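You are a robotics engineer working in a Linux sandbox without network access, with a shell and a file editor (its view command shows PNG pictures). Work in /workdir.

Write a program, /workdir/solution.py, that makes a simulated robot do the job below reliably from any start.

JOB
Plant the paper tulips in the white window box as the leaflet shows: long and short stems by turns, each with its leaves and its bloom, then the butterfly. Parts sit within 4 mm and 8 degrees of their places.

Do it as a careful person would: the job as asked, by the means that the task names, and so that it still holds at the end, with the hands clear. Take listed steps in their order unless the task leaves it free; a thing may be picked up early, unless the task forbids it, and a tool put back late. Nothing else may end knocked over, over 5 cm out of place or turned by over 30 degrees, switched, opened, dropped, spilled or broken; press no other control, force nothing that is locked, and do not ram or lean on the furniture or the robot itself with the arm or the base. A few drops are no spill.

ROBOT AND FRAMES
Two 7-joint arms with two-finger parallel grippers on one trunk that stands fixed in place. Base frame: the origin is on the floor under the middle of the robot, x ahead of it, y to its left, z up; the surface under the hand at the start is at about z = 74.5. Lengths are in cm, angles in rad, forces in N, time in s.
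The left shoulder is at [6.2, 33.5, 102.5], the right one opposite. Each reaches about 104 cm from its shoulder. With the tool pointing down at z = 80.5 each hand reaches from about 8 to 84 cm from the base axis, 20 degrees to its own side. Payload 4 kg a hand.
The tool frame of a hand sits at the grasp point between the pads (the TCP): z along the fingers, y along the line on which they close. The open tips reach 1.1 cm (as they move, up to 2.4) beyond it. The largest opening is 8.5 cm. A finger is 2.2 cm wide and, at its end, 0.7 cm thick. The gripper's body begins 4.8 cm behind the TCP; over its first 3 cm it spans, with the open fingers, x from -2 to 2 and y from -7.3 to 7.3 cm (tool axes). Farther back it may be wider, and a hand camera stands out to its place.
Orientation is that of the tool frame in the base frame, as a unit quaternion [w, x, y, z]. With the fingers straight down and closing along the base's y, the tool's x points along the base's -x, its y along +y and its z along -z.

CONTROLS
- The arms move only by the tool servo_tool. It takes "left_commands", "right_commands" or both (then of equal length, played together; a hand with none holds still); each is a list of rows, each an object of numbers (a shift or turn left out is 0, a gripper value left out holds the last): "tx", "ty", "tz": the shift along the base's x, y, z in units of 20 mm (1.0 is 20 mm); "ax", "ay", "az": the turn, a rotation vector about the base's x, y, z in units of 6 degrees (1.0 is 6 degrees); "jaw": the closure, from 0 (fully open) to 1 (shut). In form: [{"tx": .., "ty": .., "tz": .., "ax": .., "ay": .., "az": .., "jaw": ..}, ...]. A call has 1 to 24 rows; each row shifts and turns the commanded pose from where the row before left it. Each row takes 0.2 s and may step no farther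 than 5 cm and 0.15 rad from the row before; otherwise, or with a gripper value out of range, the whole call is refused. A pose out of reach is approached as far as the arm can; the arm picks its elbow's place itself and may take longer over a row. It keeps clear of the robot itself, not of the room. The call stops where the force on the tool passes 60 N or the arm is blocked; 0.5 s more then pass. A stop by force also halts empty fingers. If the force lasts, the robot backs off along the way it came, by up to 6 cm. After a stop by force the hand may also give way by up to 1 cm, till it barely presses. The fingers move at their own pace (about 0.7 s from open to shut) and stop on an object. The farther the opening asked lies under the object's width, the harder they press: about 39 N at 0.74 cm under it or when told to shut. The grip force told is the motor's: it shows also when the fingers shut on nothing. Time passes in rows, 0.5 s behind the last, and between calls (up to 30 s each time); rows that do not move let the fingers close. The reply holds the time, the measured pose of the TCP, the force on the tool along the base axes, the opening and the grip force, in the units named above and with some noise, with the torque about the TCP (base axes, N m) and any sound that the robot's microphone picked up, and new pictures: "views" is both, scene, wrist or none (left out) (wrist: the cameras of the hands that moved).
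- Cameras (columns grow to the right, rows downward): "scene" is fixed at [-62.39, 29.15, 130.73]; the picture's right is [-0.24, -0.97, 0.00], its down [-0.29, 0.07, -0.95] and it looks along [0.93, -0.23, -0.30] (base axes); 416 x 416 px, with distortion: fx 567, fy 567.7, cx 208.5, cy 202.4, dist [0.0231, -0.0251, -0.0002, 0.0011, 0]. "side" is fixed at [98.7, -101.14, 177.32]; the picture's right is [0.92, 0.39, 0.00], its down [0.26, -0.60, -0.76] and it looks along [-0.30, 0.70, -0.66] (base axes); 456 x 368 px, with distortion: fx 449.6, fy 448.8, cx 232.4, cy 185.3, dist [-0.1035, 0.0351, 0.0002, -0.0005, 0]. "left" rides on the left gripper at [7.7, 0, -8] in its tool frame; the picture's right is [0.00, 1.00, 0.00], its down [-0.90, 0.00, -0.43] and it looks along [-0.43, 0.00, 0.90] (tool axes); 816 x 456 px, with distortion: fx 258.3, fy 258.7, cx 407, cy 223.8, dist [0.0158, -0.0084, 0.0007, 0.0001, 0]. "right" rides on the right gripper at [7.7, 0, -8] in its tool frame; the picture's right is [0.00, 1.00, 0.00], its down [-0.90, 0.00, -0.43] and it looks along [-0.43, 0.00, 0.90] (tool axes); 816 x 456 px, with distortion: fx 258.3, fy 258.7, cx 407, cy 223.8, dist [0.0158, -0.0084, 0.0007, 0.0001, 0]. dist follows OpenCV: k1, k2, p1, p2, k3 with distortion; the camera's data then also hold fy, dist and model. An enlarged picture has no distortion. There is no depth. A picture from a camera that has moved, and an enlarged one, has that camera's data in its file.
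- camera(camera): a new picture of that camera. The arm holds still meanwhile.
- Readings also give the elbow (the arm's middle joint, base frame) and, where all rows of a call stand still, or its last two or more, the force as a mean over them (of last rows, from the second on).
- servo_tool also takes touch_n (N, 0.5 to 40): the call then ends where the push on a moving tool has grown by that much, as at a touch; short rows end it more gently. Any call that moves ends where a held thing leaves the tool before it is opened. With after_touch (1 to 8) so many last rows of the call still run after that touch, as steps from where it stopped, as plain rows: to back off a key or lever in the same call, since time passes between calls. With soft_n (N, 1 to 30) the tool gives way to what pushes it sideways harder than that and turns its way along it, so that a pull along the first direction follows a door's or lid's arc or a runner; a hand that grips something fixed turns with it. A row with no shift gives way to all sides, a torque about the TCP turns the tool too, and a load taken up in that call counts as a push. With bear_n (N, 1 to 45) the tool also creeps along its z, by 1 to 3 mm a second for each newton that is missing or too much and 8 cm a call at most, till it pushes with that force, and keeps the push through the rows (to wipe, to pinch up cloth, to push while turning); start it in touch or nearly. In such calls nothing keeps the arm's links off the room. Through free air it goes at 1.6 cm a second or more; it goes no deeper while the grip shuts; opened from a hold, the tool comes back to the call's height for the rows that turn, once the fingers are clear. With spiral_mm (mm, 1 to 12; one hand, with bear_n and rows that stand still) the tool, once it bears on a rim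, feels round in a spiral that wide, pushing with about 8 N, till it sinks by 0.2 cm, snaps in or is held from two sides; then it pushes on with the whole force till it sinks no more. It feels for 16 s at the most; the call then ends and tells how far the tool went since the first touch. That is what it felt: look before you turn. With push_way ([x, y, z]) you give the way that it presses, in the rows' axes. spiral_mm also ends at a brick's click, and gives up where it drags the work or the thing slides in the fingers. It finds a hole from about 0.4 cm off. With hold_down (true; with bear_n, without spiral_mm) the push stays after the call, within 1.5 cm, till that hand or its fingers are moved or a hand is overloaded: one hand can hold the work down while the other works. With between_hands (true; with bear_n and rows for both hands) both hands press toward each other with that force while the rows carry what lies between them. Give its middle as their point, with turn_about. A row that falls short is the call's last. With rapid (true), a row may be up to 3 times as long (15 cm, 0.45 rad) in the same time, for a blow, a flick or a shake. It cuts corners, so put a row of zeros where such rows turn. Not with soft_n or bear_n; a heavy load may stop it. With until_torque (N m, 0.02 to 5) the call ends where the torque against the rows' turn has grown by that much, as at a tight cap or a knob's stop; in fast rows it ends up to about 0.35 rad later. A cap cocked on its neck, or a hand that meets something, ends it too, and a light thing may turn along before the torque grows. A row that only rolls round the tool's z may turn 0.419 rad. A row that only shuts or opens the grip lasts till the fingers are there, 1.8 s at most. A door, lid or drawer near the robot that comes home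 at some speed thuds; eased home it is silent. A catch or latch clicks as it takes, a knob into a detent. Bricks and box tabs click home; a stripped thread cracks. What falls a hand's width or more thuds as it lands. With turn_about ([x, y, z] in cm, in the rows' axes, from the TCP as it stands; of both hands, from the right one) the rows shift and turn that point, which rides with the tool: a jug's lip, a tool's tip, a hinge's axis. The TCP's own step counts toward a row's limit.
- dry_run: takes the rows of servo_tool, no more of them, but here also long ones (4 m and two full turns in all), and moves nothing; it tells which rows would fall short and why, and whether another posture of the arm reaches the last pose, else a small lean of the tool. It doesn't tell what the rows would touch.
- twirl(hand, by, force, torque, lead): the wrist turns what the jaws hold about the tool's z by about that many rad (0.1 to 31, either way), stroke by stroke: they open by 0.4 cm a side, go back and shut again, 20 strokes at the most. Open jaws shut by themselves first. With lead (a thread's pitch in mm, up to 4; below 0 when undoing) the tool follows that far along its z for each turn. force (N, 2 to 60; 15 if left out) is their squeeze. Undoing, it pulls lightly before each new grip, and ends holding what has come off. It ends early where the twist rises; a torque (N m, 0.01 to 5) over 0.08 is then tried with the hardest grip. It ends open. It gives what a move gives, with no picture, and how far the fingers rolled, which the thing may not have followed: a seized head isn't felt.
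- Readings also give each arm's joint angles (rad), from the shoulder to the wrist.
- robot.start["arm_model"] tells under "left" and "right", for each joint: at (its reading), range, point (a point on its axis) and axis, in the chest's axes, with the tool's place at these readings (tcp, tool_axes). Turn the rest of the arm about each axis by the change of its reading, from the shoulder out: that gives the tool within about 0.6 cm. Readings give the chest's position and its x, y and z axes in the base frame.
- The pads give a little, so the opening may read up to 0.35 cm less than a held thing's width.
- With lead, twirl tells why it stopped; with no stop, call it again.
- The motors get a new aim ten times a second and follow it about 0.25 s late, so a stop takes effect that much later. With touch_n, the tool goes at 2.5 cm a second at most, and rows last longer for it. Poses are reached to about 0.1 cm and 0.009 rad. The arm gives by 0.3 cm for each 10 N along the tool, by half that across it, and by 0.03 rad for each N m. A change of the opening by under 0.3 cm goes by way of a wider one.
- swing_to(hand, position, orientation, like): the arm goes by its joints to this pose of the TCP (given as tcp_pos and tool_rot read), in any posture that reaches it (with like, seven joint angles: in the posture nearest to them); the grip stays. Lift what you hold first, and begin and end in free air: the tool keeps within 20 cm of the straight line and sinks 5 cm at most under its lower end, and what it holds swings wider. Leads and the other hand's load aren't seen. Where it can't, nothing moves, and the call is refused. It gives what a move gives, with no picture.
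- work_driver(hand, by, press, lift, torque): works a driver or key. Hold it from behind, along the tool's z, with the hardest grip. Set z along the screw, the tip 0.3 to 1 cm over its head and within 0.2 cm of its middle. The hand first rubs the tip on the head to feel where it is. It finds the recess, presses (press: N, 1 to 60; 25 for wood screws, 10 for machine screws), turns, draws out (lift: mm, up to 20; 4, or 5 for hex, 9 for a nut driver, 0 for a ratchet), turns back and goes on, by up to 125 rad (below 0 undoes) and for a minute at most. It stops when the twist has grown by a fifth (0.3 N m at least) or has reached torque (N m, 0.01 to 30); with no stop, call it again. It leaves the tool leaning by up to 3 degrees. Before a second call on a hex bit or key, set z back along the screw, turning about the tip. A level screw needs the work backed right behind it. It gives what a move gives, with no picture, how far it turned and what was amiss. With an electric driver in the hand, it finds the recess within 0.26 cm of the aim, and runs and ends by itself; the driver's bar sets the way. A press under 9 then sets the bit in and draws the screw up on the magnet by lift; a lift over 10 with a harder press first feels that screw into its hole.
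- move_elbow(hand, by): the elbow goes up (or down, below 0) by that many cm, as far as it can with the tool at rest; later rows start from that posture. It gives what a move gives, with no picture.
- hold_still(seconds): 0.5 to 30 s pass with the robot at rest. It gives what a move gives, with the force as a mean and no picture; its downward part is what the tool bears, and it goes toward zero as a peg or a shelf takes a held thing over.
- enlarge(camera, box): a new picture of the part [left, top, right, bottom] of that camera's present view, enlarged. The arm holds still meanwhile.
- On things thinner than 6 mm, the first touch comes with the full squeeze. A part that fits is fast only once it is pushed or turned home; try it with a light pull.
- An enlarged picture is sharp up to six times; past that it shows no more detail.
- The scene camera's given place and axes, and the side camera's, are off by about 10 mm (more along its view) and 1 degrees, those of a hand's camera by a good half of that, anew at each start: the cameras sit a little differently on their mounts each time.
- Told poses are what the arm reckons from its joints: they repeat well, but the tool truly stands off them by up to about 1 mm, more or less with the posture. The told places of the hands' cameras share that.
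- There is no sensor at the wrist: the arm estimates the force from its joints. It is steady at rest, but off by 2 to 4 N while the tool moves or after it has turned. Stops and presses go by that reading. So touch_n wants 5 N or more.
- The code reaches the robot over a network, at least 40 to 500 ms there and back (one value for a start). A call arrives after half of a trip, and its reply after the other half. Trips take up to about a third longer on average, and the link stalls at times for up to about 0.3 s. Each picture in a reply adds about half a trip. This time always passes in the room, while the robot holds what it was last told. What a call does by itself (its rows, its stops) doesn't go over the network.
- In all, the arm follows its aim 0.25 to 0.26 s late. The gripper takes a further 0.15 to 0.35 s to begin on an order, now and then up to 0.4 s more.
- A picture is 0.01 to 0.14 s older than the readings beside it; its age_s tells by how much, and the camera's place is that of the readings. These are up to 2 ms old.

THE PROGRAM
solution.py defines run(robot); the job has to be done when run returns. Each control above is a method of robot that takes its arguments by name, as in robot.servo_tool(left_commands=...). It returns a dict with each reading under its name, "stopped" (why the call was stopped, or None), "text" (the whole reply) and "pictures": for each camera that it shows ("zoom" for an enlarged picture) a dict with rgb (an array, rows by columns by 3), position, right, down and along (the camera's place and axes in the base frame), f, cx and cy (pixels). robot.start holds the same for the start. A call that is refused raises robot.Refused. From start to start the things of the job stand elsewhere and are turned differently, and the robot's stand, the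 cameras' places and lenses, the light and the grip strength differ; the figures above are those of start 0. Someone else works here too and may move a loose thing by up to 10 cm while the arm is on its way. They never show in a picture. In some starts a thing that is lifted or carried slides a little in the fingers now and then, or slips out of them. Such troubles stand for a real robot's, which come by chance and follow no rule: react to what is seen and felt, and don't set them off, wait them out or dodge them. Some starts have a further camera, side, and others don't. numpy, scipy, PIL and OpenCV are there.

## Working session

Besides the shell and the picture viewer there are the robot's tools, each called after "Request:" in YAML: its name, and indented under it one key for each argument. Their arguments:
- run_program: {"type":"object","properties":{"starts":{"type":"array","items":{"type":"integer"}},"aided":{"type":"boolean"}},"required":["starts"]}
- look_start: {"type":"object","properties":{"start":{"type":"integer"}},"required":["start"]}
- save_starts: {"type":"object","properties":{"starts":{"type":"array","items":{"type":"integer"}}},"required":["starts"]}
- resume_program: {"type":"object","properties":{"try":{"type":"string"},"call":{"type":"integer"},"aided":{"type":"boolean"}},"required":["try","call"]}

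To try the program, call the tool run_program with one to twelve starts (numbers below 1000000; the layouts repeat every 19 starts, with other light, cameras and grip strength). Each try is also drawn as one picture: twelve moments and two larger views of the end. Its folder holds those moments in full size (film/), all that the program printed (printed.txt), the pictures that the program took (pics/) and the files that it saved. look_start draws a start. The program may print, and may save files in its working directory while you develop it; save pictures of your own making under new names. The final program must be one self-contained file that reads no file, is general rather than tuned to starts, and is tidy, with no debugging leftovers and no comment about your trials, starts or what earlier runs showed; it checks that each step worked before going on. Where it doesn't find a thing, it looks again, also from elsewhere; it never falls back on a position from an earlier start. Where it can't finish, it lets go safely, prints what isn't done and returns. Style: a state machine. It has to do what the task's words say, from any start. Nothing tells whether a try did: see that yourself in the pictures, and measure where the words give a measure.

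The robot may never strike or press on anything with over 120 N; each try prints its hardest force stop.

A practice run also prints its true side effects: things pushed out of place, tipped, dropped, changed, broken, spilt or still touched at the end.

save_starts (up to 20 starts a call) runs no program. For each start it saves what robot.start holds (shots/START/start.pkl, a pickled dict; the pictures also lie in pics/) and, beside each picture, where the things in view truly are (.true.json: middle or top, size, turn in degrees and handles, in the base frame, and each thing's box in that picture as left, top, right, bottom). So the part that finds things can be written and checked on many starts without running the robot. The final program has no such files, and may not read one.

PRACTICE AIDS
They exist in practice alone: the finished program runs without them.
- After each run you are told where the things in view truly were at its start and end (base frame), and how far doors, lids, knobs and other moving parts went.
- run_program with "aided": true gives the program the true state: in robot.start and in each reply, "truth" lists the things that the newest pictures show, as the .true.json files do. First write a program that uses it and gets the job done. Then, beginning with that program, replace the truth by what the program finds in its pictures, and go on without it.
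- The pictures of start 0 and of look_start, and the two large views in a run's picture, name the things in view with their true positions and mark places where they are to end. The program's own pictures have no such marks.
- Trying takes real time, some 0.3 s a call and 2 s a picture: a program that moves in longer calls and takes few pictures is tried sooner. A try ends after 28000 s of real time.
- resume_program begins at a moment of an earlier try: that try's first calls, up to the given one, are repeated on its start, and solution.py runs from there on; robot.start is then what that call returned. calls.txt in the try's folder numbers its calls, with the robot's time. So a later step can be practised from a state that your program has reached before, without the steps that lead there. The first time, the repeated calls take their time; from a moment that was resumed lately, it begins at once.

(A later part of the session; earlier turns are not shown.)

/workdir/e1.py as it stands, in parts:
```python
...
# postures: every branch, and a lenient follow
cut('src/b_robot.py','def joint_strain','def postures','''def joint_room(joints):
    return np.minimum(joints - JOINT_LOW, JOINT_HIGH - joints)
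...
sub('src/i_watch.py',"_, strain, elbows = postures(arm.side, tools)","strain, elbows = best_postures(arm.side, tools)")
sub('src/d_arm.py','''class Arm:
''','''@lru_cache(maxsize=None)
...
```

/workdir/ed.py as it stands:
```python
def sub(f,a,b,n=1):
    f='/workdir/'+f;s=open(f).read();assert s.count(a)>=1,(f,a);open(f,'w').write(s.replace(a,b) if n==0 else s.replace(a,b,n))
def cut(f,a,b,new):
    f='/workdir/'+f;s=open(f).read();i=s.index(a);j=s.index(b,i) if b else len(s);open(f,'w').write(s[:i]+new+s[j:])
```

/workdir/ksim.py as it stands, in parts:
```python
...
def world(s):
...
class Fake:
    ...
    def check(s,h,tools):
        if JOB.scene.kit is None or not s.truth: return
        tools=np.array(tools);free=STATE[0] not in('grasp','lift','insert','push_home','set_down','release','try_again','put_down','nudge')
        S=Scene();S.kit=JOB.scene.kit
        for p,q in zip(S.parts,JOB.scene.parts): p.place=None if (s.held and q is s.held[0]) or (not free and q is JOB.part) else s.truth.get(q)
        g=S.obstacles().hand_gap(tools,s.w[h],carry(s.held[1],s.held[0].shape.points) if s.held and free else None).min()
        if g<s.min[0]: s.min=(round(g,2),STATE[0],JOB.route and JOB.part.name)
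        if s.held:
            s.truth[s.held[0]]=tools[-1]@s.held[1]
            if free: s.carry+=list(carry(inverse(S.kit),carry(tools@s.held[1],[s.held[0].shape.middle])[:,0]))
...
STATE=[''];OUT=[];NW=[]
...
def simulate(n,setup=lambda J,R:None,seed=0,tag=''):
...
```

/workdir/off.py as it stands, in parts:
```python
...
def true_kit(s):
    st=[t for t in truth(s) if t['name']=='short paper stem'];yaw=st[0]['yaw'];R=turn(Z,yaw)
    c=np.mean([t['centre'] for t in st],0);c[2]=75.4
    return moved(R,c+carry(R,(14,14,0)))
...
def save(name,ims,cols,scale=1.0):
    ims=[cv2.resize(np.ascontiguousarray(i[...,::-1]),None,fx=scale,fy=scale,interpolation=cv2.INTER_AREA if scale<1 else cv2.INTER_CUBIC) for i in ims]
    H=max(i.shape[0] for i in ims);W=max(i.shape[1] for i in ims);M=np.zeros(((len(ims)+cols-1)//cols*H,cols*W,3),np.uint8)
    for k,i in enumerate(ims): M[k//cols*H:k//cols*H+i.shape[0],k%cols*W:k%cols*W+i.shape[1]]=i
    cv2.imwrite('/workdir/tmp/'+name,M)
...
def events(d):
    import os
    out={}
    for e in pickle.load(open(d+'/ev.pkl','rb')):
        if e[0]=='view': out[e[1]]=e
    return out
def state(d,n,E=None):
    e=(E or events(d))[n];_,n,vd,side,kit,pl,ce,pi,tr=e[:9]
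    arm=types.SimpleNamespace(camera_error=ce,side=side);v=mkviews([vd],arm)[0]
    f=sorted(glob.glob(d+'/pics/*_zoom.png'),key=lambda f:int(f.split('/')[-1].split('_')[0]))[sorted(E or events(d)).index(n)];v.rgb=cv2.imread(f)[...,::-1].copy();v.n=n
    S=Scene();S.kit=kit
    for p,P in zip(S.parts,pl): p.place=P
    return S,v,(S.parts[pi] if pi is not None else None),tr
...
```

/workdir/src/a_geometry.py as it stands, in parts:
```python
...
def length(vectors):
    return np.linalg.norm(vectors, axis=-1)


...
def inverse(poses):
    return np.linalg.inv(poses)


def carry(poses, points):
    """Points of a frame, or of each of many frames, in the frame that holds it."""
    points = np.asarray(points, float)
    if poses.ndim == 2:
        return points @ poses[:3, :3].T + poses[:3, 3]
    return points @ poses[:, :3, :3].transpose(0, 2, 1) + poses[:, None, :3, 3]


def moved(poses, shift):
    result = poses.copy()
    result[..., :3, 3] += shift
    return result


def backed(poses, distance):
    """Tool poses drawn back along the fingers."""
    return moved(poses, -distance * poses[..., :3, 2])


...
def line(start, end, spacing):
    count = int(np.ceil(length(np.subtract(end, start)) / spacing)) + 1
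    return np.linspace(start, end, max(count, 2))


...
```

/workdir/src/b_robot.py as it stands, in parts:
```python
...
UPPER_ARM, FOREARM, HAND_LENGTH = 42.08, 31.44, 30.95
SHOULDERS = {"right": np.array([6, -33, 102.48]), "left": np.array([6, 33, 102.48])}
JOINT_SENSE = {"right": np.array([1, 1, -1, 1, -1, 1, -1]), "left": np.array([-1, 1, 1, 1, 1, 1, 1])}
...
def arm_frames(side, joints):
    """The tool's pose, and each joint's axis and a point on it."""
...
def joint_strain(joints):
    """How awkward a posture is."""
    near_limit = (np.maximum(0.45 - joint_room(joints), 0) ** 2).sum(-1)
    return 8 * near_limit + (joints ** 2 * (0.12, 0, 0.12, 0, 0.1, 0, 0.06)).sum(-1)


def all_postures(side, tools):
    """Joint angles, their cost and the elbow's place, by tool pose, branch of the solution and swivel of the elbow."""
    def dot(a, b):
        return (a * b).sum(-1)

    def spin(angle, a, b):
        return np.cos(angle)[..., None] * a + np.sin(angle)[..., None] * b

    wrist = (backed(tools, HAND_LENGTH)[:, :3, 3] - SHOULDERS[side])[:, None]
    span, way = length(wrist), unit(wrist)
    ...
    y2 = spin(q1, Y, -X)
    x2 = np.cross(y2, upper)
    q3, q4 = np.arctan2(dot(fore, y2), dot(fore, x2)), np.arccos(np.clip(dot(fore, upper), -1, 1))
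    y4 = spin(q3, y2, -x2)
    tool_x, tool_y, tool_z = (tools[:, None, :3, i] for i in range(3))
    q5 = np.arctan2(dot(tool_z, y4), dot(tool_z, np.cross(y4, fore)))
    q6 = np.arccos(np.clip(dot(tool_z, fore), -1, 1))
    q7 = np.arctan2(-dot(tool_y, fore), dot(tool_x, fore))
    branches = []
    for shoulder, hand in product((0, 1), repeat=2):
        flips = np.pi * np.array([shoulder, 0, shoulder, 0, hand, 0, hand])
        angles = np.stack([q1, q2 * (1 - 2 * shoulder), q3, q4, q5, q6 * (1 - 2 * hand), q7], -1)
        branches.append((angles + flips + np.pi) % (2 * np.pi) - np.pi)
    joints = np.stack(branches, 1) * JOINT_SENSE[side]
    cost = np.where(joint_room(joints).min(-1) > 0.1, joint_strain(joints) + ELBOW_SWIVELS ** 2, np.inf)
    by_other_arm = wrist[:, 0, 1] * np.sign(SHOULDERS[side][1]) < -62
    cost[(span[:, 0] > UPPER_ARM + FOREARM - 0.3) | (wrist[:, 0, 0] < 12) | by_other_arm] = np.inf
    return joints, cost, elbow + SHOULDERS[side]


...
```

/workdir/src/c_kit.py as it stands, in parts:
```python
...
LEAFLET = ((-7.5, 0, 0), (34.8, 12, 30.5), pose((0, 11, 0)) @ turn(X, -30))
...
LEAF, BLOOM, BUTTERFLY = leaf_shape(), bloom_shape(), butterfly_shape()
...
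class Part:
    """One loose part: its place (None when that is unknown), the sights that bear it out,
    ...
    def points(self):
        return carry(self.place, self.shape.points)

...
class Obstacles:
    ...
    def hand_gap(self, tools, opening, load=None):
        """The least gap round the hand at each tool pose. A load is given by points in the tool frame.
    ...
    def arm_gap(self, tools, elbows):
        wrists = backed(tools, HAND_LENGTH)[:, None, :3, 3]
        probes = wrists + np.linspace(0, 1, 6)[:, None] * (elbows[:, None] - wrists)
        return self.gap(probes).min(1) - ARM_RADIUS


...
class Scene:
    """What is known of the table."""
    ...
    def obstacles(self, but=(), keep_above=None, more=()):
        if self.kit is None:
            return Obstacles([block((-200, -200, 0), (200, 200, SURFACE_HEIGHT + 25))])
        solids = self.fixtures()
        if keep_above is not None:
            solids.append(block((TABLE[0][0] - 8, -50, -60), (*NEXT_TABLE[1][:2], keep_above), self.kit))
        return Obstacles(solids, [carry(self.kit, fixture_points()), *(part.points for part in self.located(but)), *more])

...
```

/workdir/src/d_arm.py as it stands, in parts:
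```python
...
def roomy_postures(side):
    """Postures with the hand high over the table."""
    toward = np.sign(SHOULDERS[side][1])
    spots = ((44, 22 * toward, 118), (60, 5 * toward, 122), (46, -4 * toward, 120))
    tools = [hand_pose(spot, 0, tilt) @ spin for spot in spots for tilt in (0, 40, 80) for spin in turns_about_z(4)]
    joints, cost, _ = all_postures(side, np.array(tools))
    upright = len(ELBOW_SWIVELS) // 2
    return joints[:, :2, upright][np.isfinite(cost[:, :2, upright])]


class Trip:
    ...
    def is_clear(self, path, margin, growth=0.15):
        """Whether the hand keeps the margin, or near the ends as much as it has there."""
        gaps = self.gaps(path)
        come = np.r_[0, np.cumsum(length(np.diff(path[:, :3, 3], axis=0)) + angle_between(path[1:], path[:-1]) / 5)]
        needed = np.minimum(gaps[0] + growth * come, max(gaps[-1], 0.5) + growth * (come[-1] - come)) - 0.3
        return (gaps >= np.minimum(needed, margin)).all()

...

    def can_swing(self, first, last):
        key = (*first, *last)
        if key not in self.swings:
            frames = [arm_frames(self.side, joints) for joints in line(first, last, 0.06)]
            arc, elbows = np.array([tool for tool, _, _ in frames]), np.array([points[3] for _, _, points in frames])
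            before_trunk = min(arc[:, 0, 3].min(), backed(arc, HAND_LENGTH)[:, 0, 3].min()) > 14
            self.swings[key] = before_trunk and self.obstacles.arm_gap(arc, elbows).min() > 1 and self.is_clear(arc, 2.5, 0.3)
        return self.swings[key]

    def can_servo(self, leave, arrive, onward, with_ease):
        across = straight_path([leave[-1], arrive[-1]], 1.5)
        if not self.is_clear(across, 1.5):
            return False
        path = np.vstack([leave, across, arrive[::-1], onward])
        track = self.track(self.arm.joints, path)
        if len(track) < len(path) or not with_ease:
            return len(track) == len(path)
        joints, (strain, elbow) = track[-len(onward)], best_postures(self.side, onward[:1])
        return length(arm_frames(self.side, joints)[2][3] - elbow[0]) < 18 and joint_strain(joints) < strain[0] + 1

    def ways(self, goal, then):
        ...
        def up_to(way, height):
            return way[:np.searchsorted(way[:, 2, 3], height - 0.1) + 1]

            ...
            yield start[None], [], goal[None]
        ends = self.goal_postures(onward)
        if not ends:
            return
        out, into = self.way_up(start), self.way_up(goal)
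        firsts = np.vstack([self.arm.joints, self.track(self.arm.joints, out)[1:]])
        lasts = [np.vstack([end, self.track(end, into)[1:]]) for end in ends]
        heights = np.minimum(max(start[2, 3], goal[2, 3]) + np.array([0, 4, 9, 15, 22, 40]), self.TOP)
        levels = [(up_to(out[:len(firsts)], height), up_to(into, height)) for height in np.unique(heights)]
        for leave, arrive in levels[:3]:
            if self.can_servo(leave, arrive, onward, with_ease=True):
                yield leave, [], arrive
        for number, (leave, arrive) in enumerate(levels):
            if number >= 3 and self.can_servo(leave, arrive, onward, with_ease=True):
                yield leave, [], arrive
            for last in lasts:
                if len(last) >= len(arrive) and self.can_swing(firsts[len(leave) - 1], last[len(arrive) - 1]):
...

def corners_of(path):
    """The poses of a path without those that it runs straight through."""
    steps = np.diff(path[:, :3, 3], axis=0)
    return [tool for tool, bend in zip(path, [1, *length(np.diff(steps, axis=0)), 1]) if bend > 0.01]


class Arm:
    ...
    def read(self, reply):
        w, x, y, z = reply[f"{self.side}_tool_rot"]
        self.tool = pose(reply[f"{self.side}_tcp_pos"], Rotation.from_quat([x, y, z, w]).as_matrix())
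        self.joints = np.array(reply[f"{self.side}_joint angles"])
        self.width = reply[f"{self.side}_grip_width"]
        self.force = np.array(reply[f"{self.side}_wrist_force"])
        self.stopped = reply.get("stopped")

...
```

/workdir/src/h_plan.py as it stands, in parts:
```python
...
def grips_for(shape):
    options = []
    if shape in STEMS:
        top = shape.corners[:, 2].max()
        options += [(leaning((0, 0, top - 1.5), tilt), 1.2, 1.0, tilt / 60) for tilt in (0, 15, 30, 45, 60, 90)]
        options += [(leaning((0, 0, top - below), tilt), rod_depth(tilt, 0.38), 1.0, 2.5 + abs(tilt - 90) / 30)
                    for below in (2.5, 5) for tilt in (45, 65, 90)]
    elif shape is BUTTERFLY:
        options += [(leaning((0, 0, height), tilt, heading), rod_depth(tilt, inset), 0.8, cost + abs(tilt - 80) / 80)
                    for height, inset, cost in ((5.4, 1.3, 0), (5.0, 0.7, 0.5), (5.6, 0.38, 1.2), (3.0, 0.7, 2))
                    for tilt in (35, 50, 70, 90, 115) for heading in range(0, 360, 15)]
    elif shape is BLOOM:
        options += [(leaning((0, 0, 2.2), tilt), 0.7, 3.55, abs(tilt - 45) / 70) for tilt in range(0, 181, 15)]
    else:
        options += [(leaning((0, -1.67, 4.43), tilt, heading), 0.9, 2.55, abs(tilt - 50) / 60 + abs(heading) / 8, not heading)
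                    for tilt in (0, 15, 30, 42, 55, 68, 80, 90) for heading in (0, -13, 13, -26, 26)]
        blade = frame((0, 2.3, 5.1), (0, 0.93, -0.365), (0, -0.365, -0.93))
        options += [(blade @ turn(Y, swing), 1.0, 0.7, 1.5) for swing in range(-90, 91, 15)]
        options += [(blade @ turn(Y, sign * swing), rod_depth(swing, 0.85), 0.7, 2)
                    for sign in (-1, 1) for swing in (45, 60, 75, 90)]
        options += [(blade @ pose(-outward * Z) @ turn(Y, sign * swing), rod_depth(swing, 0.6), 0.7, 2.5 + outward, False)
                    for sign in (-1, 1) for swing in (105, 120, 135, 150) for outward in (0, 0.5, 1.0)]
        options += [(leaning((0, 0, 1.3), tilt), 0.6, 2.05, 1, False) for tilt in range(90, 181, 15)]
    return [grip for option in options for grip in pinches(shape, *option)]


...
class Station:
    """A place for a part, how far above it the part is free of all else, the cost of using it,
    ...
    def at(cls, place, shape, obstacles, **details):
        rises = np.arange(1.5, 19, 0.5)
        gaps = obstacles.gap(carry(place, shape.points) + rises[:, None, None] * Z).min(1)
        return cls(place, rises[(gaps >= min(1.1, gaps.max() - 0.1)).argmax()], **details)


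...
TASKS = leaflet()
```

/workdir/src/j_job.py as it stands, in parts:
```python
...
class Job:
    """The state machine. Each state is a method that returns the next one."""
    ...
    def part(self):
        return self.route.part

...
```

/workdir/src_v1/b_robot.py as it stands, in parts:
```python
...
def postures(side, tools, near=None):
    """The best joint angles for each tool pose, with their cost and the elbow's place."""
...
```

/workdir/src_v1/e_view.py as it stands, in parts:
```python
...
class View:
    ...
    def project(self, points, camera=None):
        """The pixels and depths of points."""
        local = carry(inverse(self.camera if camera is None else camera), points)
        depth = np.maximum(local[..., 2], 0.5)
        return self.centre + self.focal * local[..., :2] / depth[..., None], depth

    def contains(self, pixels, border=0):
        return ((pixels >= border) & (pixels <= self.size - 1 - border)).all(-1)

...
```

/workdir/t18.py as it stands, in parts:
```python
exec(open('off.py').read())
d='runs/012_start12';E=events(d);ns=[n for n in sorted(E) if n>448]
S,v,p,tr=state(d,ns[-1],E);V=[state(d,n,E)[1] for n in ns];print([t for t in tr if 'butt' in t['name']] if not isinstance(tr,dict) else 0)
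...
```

```bash
cd /workdir; cat > t24.py <<'E'
import sys;A=sys.argv[1:];exec(open('ksim.py').read().split("if __name__")[0])
_sw=Arm.swing
def swing(self,postures):
    arc=np.array([arm_frames(self.side,j)[0][:3,3] for a,b in zip(postures,postures[1:]) for j in line(a,b,.1)])
    print(STATE[0],JOB.route and JOB.part.name,len(postures),postures[0].round(1),postures[-1].round(1),'z %d..%d max %d'%(arc[0,2],arc[-1,2],arc[:,2].max()),file=sys.stderr)
    return _sw(self,postures)
Arm.swing=swing
print(simulate(int(A[0]))[1])
E
export OMP_NUM_THREADS=1; (timeout 560 python t24.py 2 > tmp/k0.txt 2>&1 &  timeout 560 python t24.py 14 > tmp/k1.txt 2>&1; wait); cat tmp/k0.txt tmp/k1.txt
```

```text
survey None 2 [ 0.3  1.   0.3  0.5 -0.1  1.7 -1.8] [ 1.   0.8  0.3  0.8  2.7 -1.4 -1.8] z 97..97 max 128
survey None 2 [ 0.   0.9  0.3  0.9  2.1 -1.3 -1.5] [-2.1 -0.9 -2.1  1.   2.4 -1.8 -0. ] z 99..99 max 146
survey None 2 [-2.1 -0.9 -2.1  1.   2.4 -1.8 -0. ] [-2.6 -0.9 -2.2  0.7  2.2 -1.6 -1.9] z 100..100 max 100
survey None 2 [-2.6 -0.9 -2.2  0.7  2.2 -1.6 -1.9] [-1.5 -0.8 -1.6  1.6  2.1 -1.1 -2.8] z 100..100 max 100
survey None 2 [-1.5 -0.8 -1.6  1.6  2.1 -1.1 -2.8] [-0.2  1.  -0.3  0.6  2.6 -1.6 -1.5] z 102..102 max 142
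survey None 2 [-0.2  0.3 -0.3  1.9  2.2 -0.5 -1.7] [ 1.3  0.9 -0.   0.8  0.7  1.6 -1.8] z 101..101 max 112
bring long stem 2 [ 0.7  0.8 -0.5  1.   0.5  1.2 -0.4] [-2.4 -0.9 -2.5  0.8 -0.6  1.3  0.5] z 99..99 max 146
approach long stem 2 [-2.4 -0.8 -2.5  0.9 -0.6  1.3  0.6] [-1.8 -0.7 -2.4  1.3 -0.5  1.1  0.2] z 97..97 max 97
bring long stem 2 [-1.8 -0.7 -2.4  1.2 -0.5  1.2  0.2] [ 0.3  1.  -0.3  0.6  0.2  1.4  0.3] z 99..99 max 146
approach leaf pair 2 [ 0.7  0.6 -0.   2.   0.2 -0.2 -0.1] [-1.8 -1.2 -1.9  1.7 -0.9  0.3 -0.4] z 89..90 max 134
bring leaf pair 2 [-1.9 -1.1 -1.8  1.6 -0.8  0.4 -0.3] [ 0.2  0.6 -0.5  1.9 -0.1 -0.3  0.4] z 96..95 max 135
approach leaf pair 2 [ 0.4  0.8 -0.1  1.  -0.   1.1  0.3] [ 0.7  0.7  0.3  1.6  1.1  0.8 -2.1] z 94..95 max 95
bring purple bloom 2 [-0.1  0.5 -1.1  1.9  1.   0.7 -1.1] [ 0.   0.8 -0.8  1.2  0.5  0.8  0. ] z 98..98 max 98
take_arm butterfly 3 [-0.1 -0.2  0.6  1.6  0.1  1.7 -2.5] [ 0.7  0.8  1.4  1.1 -0.8  2.  -2.9] z 116..104 max 118
take_arm butterfly 2 [ 0.8  0.9  1.4  1.3 -0.8  1.8 -2.9] [ 2.3 -0.4  1.7  2.   0.2  1.   1. ] z 98..98 max 109
take_arm butterfly 2 [ 2.3 -0.4  1.7  2.   0.2  1.   1. ] [ 0.9  0.8  0.3  1.   0.1  1.  -0.7] z 98..99 max 117
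bring butterfly 2 [ 0.5  0.7  1.1  1.9 -1.   1.  -1.4] [ 2.2 -1.3  2.1  2.1 -0.1  0.7  2. ] z 88..87 max 108
bring butterfly 2 [ 0.7  0.7  0.4  1.8 -1.3  1.3 -0.6] [ 2.9 -1.3  2.1  0.5  0.2  1.4 -1.7] z 94..93 max 145
finish butterfly 2 [ 2.8 -1.   2.   0.4  0.1  1.7 -1.9] [ 0.6 -0.4  0.9  1.7  0.3  1.7  0.4] z 115..114 max 124
OK  L2 picks 17 t 686 swings 38 gap (np.float64(0.62), 'release', 'red bloom') carry n 790 z 27/70 off 0.02 cpu 40 
survey None 2 [-0.4  0.4 -0.5  1.7  0.4  1.3 -2.3] [-1.6 -0.5 -2.   1.8  2.5 -1.4 -0.8] z 97..97 max 135
survey None 2 [-1.6 -0.5 -2.   1.8  2.5 -1.4 -0.8] [-1.7 -0.8 -2.   1.3  2.3 -1.3 -2.2] z 97..97 max 98
survey None 2 [-1.7 -0.8 -2.   1.3  2.3 -1.3 -2.2] [-0.3  0.5 -0.5  1.4  0.5  1.2 -1.5] z 97..97 max 157
survey None 2 [-0.3  0.1 -0.2  2.   0.1  1.3 -2.8] [ 0.   0.9 -0.7  1.2 -0.3  1.3  1.7] z 99..99 max 99
approach long stem 2 [-0.6 -0.4 -1.1  2.3 -0.2  0.6 -0.4] [ 0.7  0.8 -0.3  0.8  0.2  1.5 -0.2] z 98..99 max 109
bring long stem 2 [ 0.7  0.7 -0.4  1.   0.2  1.5 -0.2] [-2.  -0.5 -2.1  1.6 -0.5  1.3  0.8] z 99..99 max 124
bring long stem 2 [-1.8 -0.8 -2.1  1.1 -0.6  1.5  0. ] [-0.3  0.3 -0.7  1.7  0.2  1.2  0. ] z 99..99 max 120
bring red bloom 2 [ 0.2  0.3 -1.   2.1  0.5  1.4  0.3] [-2.  -0.9 -2.5  1.  -0.1  1.7  1. ] z 97..97 max 114
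approach pink bloom 2 [-2.  -0.9 -2.5  0.8 -0.1  1.8  1. ] [-1.8 -0.2 -2.7  2.1 -2.5 -1.2  0.8] z 98..99 max 110
bring pink bloom 2 [-1.8 -0.3 -2.7  2.2 -2.4 -1.1  0.9] [-2.2 -0.8 -2.8  1.2 -2.8 -1.7  0.8] z 97..97 max 99
approach orange bloom 2 [-2.1 -0.9 -2.8  1.1 -2.8 -1.8  0.8] [ 0.9  0.7 -0.4  1.4  0.6  1.8  0.4] z 97..98 max 165
bring orange bloom 2 [ 0.9  0.6 -0.4  1.6  0.6  1.7  0.4] [ 2.1 -0.6  2.2  1.9 -0.4  1.  -1.2] z 97..97 max 108
approach butterfly 2 [ 2.1 -0.6  2.2  1.8 -0.3  1.1 -1.2] [ 0.9  0.3 -0.   1.8  0.1  1.1  1.8] z 97..98 max 110
inspect butterfly 2 [0.6 0.  0.5 2.1 0.1 1.1 1.2] [-0.8  0.6 -0.   1.6 -0.4  1.6  2.6] z 98..97 max 98
inspect butterfly 2 [-0.5 -0.2 -0.2  2.1 -0.3  1.2  1.3] [ 0.9  0.5 -0.5  1.6 -2.6 -1.9  0.4] z 104..105 max 123
approach butterfly 3 [ 0.9  0.4 -0.5  1.5 -2.6 -2.   0.5] [-1.2  0.3 -0.4  1.5 -0.6  2.   1.9] z 110..117 max 122
OK  L14 picks 17 t 671 swings 39 gap (np.float64(0.69), 'push_home', 'leaf pair') carry n 781 z 21/42 off 0.00 cpu 37 
```

```bash
cd /workdir; cat > e3.py <<'E'
from ed import *
cut('src/b_robot.py','    branches = []','    cost = np.where(joint_room','''    back = np.abs(q1) + np.abs(q3) > np.pi
    shoulder = [q1 + np.pi * back, np.where(back, -q2, q2), q3 + np.pi * back, q4]
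    branches = [np.stack(shoulder + hand, -1) for hand in ([q5, q6, q7], [q5 + np.pi, -q6, q7 + np.pi])]
    joints = ((np.stack(branches, 1) + np.pi) % (2 * np.pi) - np.pi) * JOINT_SENSE[side]
''')
sub('src/b_robot.py',"branch of the solution and","branch of the wrist and")
sub('src/d_arm.py',"joints[:, :2, upright][np.isfinite(cost[:, :2, upright])]","joints[:, :, upright][np.isfinite(cost[:, :, upright])]")
cut('src/d_arm.py','    def can_swing','    def can_servo','''    def arc(self, first, last):
        """The tool's poses and the elbow's places in a swing."""
        frames = [arm_frames(self.side, joints) for joints in line(first, last, 0.06)]
        return np.array([tool for tool, _, _ in frames]), np.array([points[3] for _, _, points in frames])

    def can_swing(self, postures):
        for first, last in zip(postures, postures[1:]):
            key = (*first, *last)
            if key not in self.swings:
                arc, elbows = self.arc(first, last)
                before_trunk = min(arc[:, 0, 3].min(), backed(arc, HAND_LENGTH)[:, 0, 3].min()) > 14
                self.swings[key] = before_trunk and self.obstacles.arm_gap(arc, elbows).min() > 1 and self.is_clear(arc, 2.5, 0.3)
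            if not self.swings[key]:
                return False
        return True

    def sweep(self, postures):
        """How high a swing takes the tool, plus how far it strays aside."""
        places = self.arc(*postures)[0][:, :3, 3]
        return places[:, 2].max() + cKDTree(line(places[0, :2], places[-1, :2], 1)).query(places[:, :2])[0].max()

''')
cut('src/d_arm.py','        levels = [(up_to','def corners_of','''        options = []
        for height in np.unique(heights):
            leave, arrive = up_to(out[:len(firsts)], height), up_to(into, height)
            swings = [[firsts[len(leave) - 1], last[len(arrive) - 1]] for last in lasts if len(last) >= len(arrive)]
            options += [(height, leave, [], arrive, True), (height + 25, leave, [], arrive, False)]
            options += [(self.sweep(swing) + 4 + joint_strain(swing[1]), leave, swing, arrive, True) for swing in swings]
        for _, leave, swing, arrive, with_ease in sorted(options, key=lambda option: option[0]):
            if self.can_swing(swing) if swing else self.can_servo(leave, arrive, onward, with_ease):
                yield leave, swing, arrive
        for count, last in product((1, 2), lasts):
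            chains = ([firsts[-1], *stops, last[-1]] for stops in product(roomy_postures(self.side), repeat=count))
            for swing in filter(self.can_swing, sorted(chains, key=lambda swing: length(np.diff(swing, axis=0)).sum())[:300]):
                yield out[:len(firsts)], swing, into[:len(last)]


''')
E
python e3.py; sed -i "s/s.min=(round(g,2)/s.min=(round(float(g),2)/" ksim.py; export OMP_NUM_THREADS=1; (timeout 575 python ksim.py 0 1 2 3 4 5 6 7 8  > tmp/k0.txt 2>&1 &  timeout 575 python ksim.py 9 10 11 12 14 15 16 17 18 > tmp/k1.txt 2>&1; wait); cat tmp/k0.txt tmp/k1.txt
```

```text
OK  L0 picks 20 t 702 swings 11 gap (0.54, 'grasp', 'butterfly') carry n 788 z 19/37 off 0.00 cpu 108 {'refused': 3}
  pick leaf pair[34 -9  3] r c6.3 w2.5 t0 a0
    -> [ 10 -10   0] up1.0 t0 a-33
  pick leaf pair[40 16  3] r c7.1 w2.5 t55 a73
    -> [46 -7  0] up1.0 t54 a69
  pick leaf pair[48  5  3] r c7.0 w0.7 t36 a64
    -> [46 -8  0] up1.0 t36 a84
  pick butterfly[-18  10   1] l c14.6 w0.8 t20 a-52
    -> [-14 -17   0] up1.0 t70 a-59
OK  L1 picks 21 t 796 swings 22 gap (0.41, 'grasp', 'red bloom') carry n 936 z 19/43 off 0.00 cpu 93 
  pick leaf pair[18  7  3] r c6.5 w0.7 t25 a40 CLEAR
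    -> [ 46 -13   0] up1.0 t25 a32
  pick butterfly[8 7 1] l c15.8 w0.8 t14 a-22 CLEAR
    -> [ 17 -12   1] up0.1 t14 a-11
  pick leaf pair[48 -5  3] r c6.7 w0.7 t36 a61
    -> [25 -9  0] up1.0 t36 a58
  pick leaf pair[39 16  3] r c6.9 w0.7 t48 a57
    -> [ 34 -13   0] up1.0 t48 a46
  pick butterfly[ 10 -11   1] l c10.5 w0.8 t15 a-11
    -> [-14 -17   0] up1.0 t70 a-45
OK  L2 picks 17 t 632 swings 12 gap (0.37, 'approach', 'butterfly') carry n 750 z 20/32 off 0.00 cpu 32 {'refused': 2}
  pick butterfly[-21  14   1] l c13.6 w0.8 t15 a12
    -> [-14 -17   0] up1.0 t70 a-59
OK  L3 picks 17 t 683 swings 31 gap (0.28, 'grasp', 'leaf pair') carry n 820 z 21/37 off 0.00 cpu 38 
  pick butterfly[-18  -7   1] l c15.1 w0.8 t20 a-43
    -> [-14  -6   0] up1.0 t70 a150
OK  L4 picks 19 t 642 swings 5 gap (0.42, 'grasp', 'butterfly') carry n 785 z 19/32 off 0.00 cpu 74 
  pick leaf pair[37  7  3] r c6.9 w0.7 t48 a92
    -> [ 34 -13   0] up1.0 t48 a46
  pick leaf pair[47 15  3] r c7.2 w2.5 t68 a70
    -> [ 34 -13   0] up1.0 t67 a43
  pick butterfly[-12  15   1] r c11.6 w0.8 t39 a29
    -> [-14 -16   0] up1.0 t50 a-14
OK  L5 picks 19 t 652 swings 9 gap (0.64, 'push_home', 'leaf pair') carry n 789 z 20/32 off 0.00 cpu 76 
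  pick leaf pair[44 -3  3] r c7.0 w0.7 t36 a63
    -> [ 14 -10   0] up1.0 t36 a58
  pick leaf pair[45 14  3] r c7.1 w2.5 t55 a50
    -> [ 34 -12   0] up1.0 t54 a39
  pick butterfly[-19  -7   1] r c8.2 w0.8 t35 a85
    -> [-14 -16   0] up1.0 t50 a-15
OK  L6 picks 18 t 675 swings 22 gap (0.63, 'push_home', 'leaf pair') carry n 888 z 24/57 off 0.00 cpu 55 
  pick leaf pair[48 -9  3] r c6.8 w0.7 t25 a17
    -> [46 -7  0] up1.0 t25 a32
  pick butterfly[-19  -5   1] l c12.9 w0.8 t14 a-100
    -> [-14 -16   0] up1.0 t70 a-44
OK  L7 picks 20 t 688 swings 14 gap (0.64, 'push_home', 'leaf pair') carry n 908 z 19/32 off 0.00 cpu 86 
  pick leaf pair[ 45 -20   3] r c6.8 w0.7 t25 a71
    -> [19 -9  0] up1.0 t25 a80
  pick leaf pair[40 14  3] r c7.5 w0.7 t62 a83
    -> [ 34 -12   0] up1.0 t62 a74
  pick leaf pair[49 10  3] r c7.8 w2.5 t68 a62
    -> [ 34 -13   0] up1.0 t67 a73
  pick butterfly[-22  -1   0] r c9.3 w0.8 t38 a66
    -> [-14 -17   0] up1.0 t50 a-45
BAD L9 picks 17 t 609 swings 10 gap (0.42, 'bring', 'butterfly') carry n 775 z 21/38 off 0.00 cpu 68 {'refused': 1}
  pick leaf pair[37 -5  3] r c6.8 w0.7 t21 a-6
    -> [ 34 -18   0] up1.0 t21 a-3
  pick butterfly[-22  13   0] r c9.6 w0.8 t2 a108
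    -> [-14 -16   0] up1.0 t89 a-15
choose: no way to fetch a leaf pair
Not done: leaf pair at hole 5
BAD L10 picks 16 t 597 swings 15 gap (0.67, 'grasp', 'butterfly') carry n 746 z 21/44 off 0.00 cpu 35 
  pick butterfly[-7 -4  1] r c7.8 w0.8 t35 a92
    -> [28  0  1] up1.0 t50 a-134
choose: no way to fetch a leaf pair
Not done: leaf pair at hole 5
OK  L11 picks 17 t 625 swings 13 gap (0.46, 'release', 'butterfly') carry n 716 z 20/32 off 0.00 cpu 35 
  pick butterfly[ 9 -8  1] r c9.4 w0.8 t20 a18
    -> [28  0  1] up1.0 t69 a-179
BAD L12 picks 17 t 583 swings 7 gap (0.39, 'release', 'pink bloom') carry n 737 z 20/32 off 0.00 cpu 43 
  pick leaf pair[44 12  3] r c6.9 w0.7 t48 a52
    -> [ 46 -14   0] up1.0 t48 a46
  pick butterfly[ -3 -10   1] r c9.4 w0.8 t50 a10
    -> [-14 -16   0] up1.0 t35 a15
choose: no way to fetch a leaf pair
Not done: leaf pair at hole 5
OK  L14 picks 17 t 625 swings 18 gap (0.69, 'push_home', 'leaf pair') carry n 732 z 20/32 off 0.00 cpu 31 
  pick butterfly[ 3 -9  1] r c12.3 w0.8 t4 a68
    -> [27 -9  1] up0.1 t5 a-11
  pick butterfly[ 34 -10   1] r c3.0 w0.8 t50 a178
OK  L15 picks 19 t 688 swings 15 gap (0.55, 'release', 'red bloom') carry n 872 z 20/34 off 0.00 cpu 63 
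  pick leaf pair[17  8  3] r c6.4 w0.7 t36 a130 CLEAR
    -> [  3 -10   0] up1.0 t36 a118
  pick leaf pair[37 -6  3] r c6.7 w0.7 t25 a115
    -> [  3 -10   0] up1.0 t25 a80
  pick butterfly[-20  -2   1] l c12.9 w0.8 t15 a-99
    -> [-14 -17   0] up1.0 t70 a-59
OK  L16 picks 19 t 670 swings 11 gap (0.64, 'push_home', 'leaf pair') carry n 883 z 20/32 off 0.03 cpu 76 
  pick leaf pair[44 18  3] r c7.7 w0.7 t62 a63
    -> [46 -7  0] up1.0 t62 a74
  pick leaf pair[48 11  3] r c6.9 w0.7 t48 a58
    -> [ 34 -11   0] up1.0 t48 a96
  pick butterfly[-21 -17   0] r c9.3 w0.8 t16 a81
    -> [-14 -16   0] up1.0 t70 a-14
OK  L17 picks 18 t 657 swings 12 gap (0.64, 'push_home', 'leaf pair') carry n 829 z 21/34 off 0.00 cpu 54 {'refused': 3}
  pick leaf pair[45 -3  3] r c7.0 w0.7 t36 a21
    -> [46 -7  0] up1.0 t36 a54
  pick butterfly[-22   3   0] l c13.9 w0.8 t18 a-63
    -> [-14 -16   0] up1.0 t70 a-44
OK  L18 picks 17 t 628 swings 13 gap (0.65, 'push_home', 'leaf pair') carry n 746 z 21/32 off 0.00 cpu 41 
  pick butterfly[  7 -10   1] r c8.0 w0.8 t20 a20
    -> [28  0  1] up1.0 t69 a-164
```

```bash
cd /workdir; cat > t25.py <<'E'
exec(open('ksim.py').read().split("if __name__")[0])
for n in (8,9,10,13,12):
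    S=Scene();S.kit=true_kit(n);R=Fake(n);J=Job(R)
    p=[q for q in world(n) if q.shape is LEAF and (q.place[2,2]<.9 or n==12 and carry(inverse(S.kit),q.place[:3,3])[1]>18)][0]
    S.parts=[p]+[Part(t.name,t.shape,'green',S.kit@t.place) for t in TASKS[:9]]
    ob=S.obstacles(but=[p]);st=Station.at(p.place,LEAF,ob);G=grips_for(LEAF)
    tools=(p.place@LEAF.symmetries@np.array([g.hold for g in G])[:,None]);L=inverse(S.kit)@p.place
    print('L',n,'at',L[:3,3],'axis',L[:3,2],'base',p.place[:3,3],'rise',st.rise,len(G),'lowest',(p.points[:,2]-75.4).min())
    rows=[]
    for g,TT in zip(G,tools):
        for T in TT:
            if T[2,2]>.2: continue
            gap=ob.hand_gap(np.array([T,backed(T,2.7),backed(T,5.5)]),g.opening).min()
            sp=[length(backed(moved(T,r*Z),HAND_LENGTH)[:3,3]-SHOULDERS[h]) for h in SHOULDERS for r in (0,)]
            z=S.kit[:3,:3].T@T[:3,2]
            rows.append((max(min(sp)-73,0)+max(.25-gap,0)*3,gap,sp,g.width,g.cost,np.degrees(np.arccos(-z[2])),np.degrees(np.arctan2(z[1],z[0]))))
    rows.sort(key=lambda r:r[0])
    for r in rows[:7]: print('   gap %.2f span %s w %.1f c %.1f tilt %d az %d'%(r[1],np.array(r[2]).round(1),*r[3:]))
E
OMP_NUM_THREADS=1 timeout 500 python t25.py
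```

```text
L 8 at [ 51.78 -19.02   0.12] axis [ 0.95  0.05 -0.29] base [ 83.81 -62.26  75.52] rise 1.5 168 lowest -2.415101868144106
   gap 1.86 span [ 72.6 115.4] w 0.7 c 3.0 tilt 29 az 34
   gap 2.48 span [ 72.6 115.4] w 0.7 c 3.0 tilt 29 az 34
   gap 1.66 span [ 73.1 115.8] w 0.7 c 3.5 tilt 29 az 34
   gap 2.51 span [ 73.1 115.8] w 0.7 c 3.5 tilt 29 az 34
   gap 2.56 span [ 77.6 113.4] w 0.7 c 3.0 tilt 29 az -28
   gap 1.68 span [ 77.6 113.4] w 0.7 c 3.0 tilt 29 az -28
   gap 2.65 span [ 77.9 113.8] w 0.7 c 3.5 tilt 29 az -28
L 9 at [51.86 -8.79  0.06] axis [ 0.96 -0.03 -0.28] base [ 91.11 -48.04  75.46] rise 1.5 168 lowest -2.405982945629617
   gap 1.51 span [ 75.2 107.9] w 0.7 c 3.0 tilt 30 az 28
   gap 2.55 span [ 75.2 107.9] w 0.7 c 3.0 tilt 30 az 28
   gap 1.38 span [ 75.7 108.4] w 0.7 c 3.5 tilt 30 az 28
   gap 2.62 span [ 75.7 108.4] w 0.7 c 3.5 tilt 30 az 28
   gap 2.68 span [ 82.6 115.4] w 0.7 c 2.5 tilt 16 az 39
   gap 2.68 span [ 82.6 115.4] w 0.7 c 2.5 tilt 16 az 39
   gap 2.20 span [ 83.1 115.8] w 0.7 c 3.0 tilt 16 az 39
L 10 at [58.42 -2.43  0.18] axis [-0.95 -0.05 -0.31] base [ 41.77 -59.92  75.58] rise 2.5 168 lowest -2.4237592759524063
   gap -0.62 span [41.5 93.2] w 0.7 c 2.5 tilt 6 az -50
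   gap -0.62 span [41.5 93.2] w 0.7 c 2.5 tilt 6 az -50
   gap -0.69 span [ 48.5 101.8] w 0.7 c 2.5 tilt 14 az -130
   gap -0.69 span [ 48.5 101.8] w 0.7 c 2.5 tilt 14 az -130
   gap -0.86 span [29.8 77.1] w 0.7 c 1.5 tilt 32 az 13
   gap -0.86 span [29.8 77.1] w 0.7 c 1.5 tilt 32 az 13
   gap -0.95 span [35.  84.8] w 0.7 c 1.5 tilt 18 az 2
L 13 at [ 58.27 -10.69   0.18] axis [-0.95 -0.02 -0.31] base [ 94.29 -53.91  75.58] rise 2.5 168 lowest -2.4237592759524063
   gap -1.29 span [63.3 96.7] w 0.7 c 1.5 tilt 47 az 15
   gap -1.56 span [ 69.4 102.2] w 0.7 c 1.5 tilt 32 az 11
   gap -1.56 span [ 69.4 102.2] w 0.7 c 1.5 tilt 32 az 11
   gap -1.31 span [74.4 96.5] w 0.7 c 1.5 tilt 47 az -13
   gap -2.28 span [63.3 96.7] w 0.7 c 1.5 tilt 47 az 15
   gap -2.29 span [ 69.2 101.9] w 0.7 c 2.0 tilt 32 az 11
   gap -2.29 span [ 69.2 101.9] w 0.7 c 2.0 tilt 32 az 11
L 12 at [37.3  18.77  0.  ] axis [0. 0. 1.] base [100.3   3.   75.4] rise 7.0 168 lowest 0.0
   gap -4.15 span [72.1 87.5] w 2.5 c 0.5 tilt 80 az 84
   gap -4.15 span [72.1 87.5] w 2.5 c 0.5 tilt 80 az 84
   gap -4.11 span [73.2 88.6] w 2.5 c 0.7 tilt 89 az 84
   gap -4.20 span [72.4 86.9] w 2.5 c 0.3 tilt 68 az 84
   gap -4.20 span [72.4 86.9] w 2.5 c 0.3 tilt 68 az 84
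   gap -4.41 span [73.1 81.8] w 2.5 c 1.7 tilt 55 az 72
   gap -4.41 span [73.1 81.8] w 2.5 c 1.7 tilt 55 az 72
```

```bash
cd /workdir; cat > t26.py <<'E'
exec(open('off.py').read())
d='runs/012_start12';E=events(d);ims=[]
for n in sorted(E):
    S,v,p,tr=state(d,n,E)
    if S.kit is None: continue
    c=carry(S.kit,(37.3,17,4));q,dep=v.project(c)
    if v.contains(q,20) and dep<50 and v.focal<400:
        h=13*v.focal/dep;k=200/h;M=np.array([[k,0,200-k*q[0]],[0,k,200-k*q[1]]]);im=cv2.warpAffine(v.rgb,M,(400,400),flags=cv2.INTER_CUBIC)
        for e in (line((34.8,0,0),(34.8,0,30),1),line((34.8,0,0),(20,0,0),1)):
            for a in v.project(carry(S.kit@LEAFLET[2],e))[0]@M[:,:2].T+M[:,2]: cv2.circle(im,tuple(np.round(a).astype(int).tolist()),1,(255,0,0),-1)
        cv2.putText(im,'%d %s'%(n,carry(inverse(S.kit),v.eye).round()),(2,12),0,.5,(0,0,255));ims.append((-carry(inverse(S.kit),v.eye)[0],n,im))
    if n>330: break
ims.sort(key=lambda x:x[:2]);print(len(ims))
save('a.png',[i[2] for i in ims[:8]],4)
E
OMP_NUM_THREADS=1 timeout 500 python t26.py
```

```text
25
```

View /workdir/tmp/a.png

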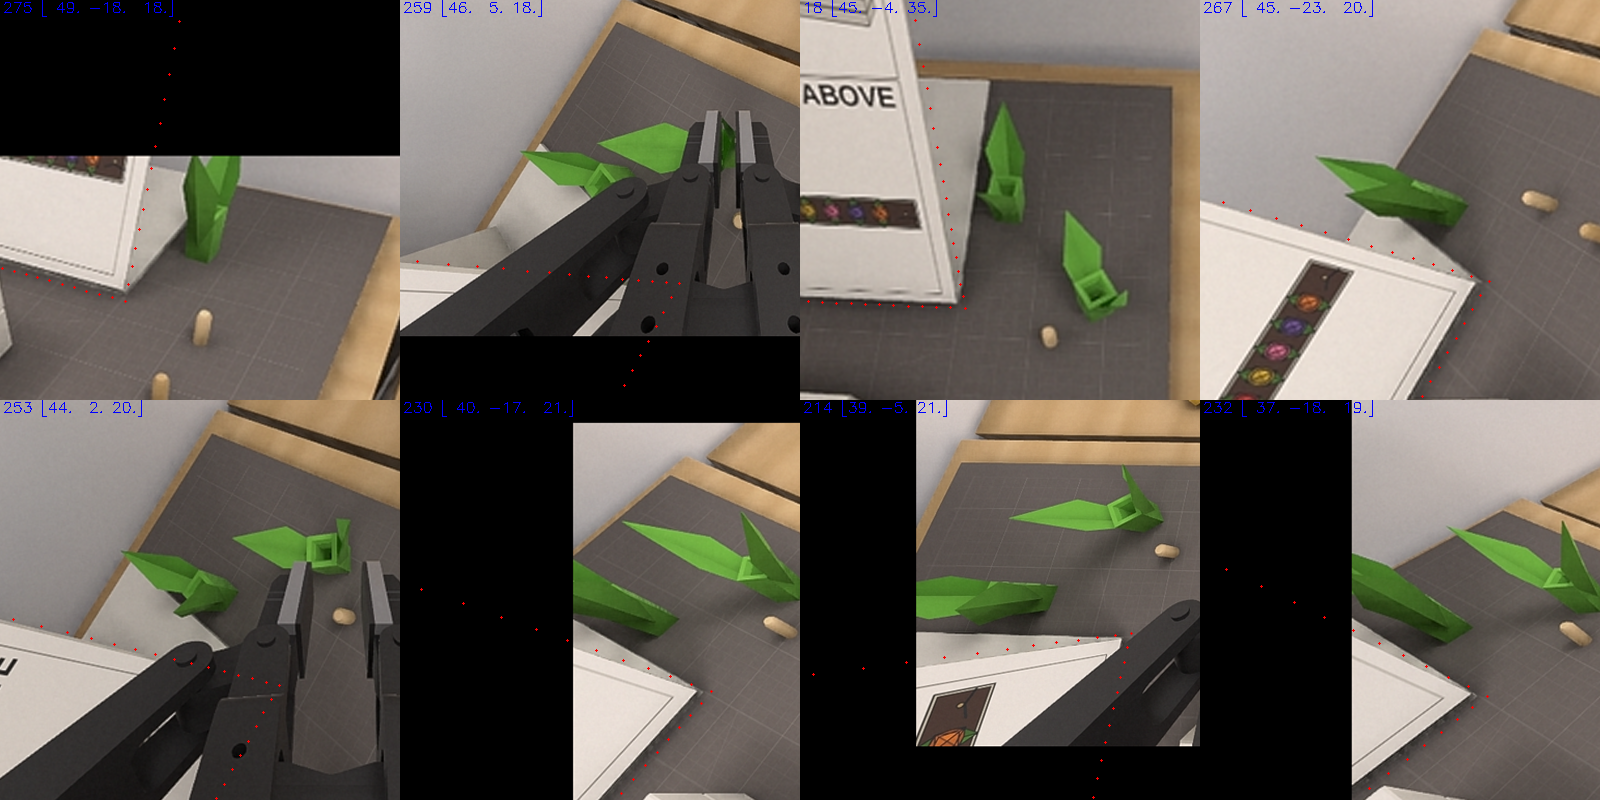

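```bash
cd /workdir; ls; wc -l src/*; cat build.sh; ls runs | tail -20
```

```text
build.sh
dev_tail.py
dev_tail1.py
e1.py
e2.py
e3.py
ed.py
ksim.py
lib0.py
mont.py
off.py
pics
runs
shots
solution.py
src
src_v1
start0
t1.py
t10.py
t11.py
t12.py
t13.py
t14.py
t15.py
t16.py
t17.py
t18.py
t19.py
t2.py
t20.py
t21.py
t22.py
t23.py
t24.py
t25.py
t26.py
t3.py
t4.py
t5.py
t6.py
t7.py
t8.py
t9.py
tmp
tri.py
   141 src/a_geometry.py
   138 src/b_robot.py
   247 src/c_kit.py
   281 src/d_arm.py
   103 src/e_view.py
   102 src/f_box.py
   328 src/g_fit.py
   287 src/h_plan.py
   112 src/i_watch.py
   419 src/j_job.py
  2158 total
#!/bin/bash
cd /workdir; cat src/[a-z]_*.py > solution.py
[ "$1" = final ] || cat dev_tail.py >> solution.py
python -c "import ast;ast.parse(open('solution.py').read())"; python -m pyflakes solution.py 2>/dev/null | head; wc -l solution.py
011_start14
011_start16
011_start17
011_start2
011_start7
011_start8
011_start9
012_start0
012_start12
012_start5
013_start0
013_start1
013_start10
013_start13
013_start2
013_start3
013_start5
013_start6
013_start7
013_start8
```

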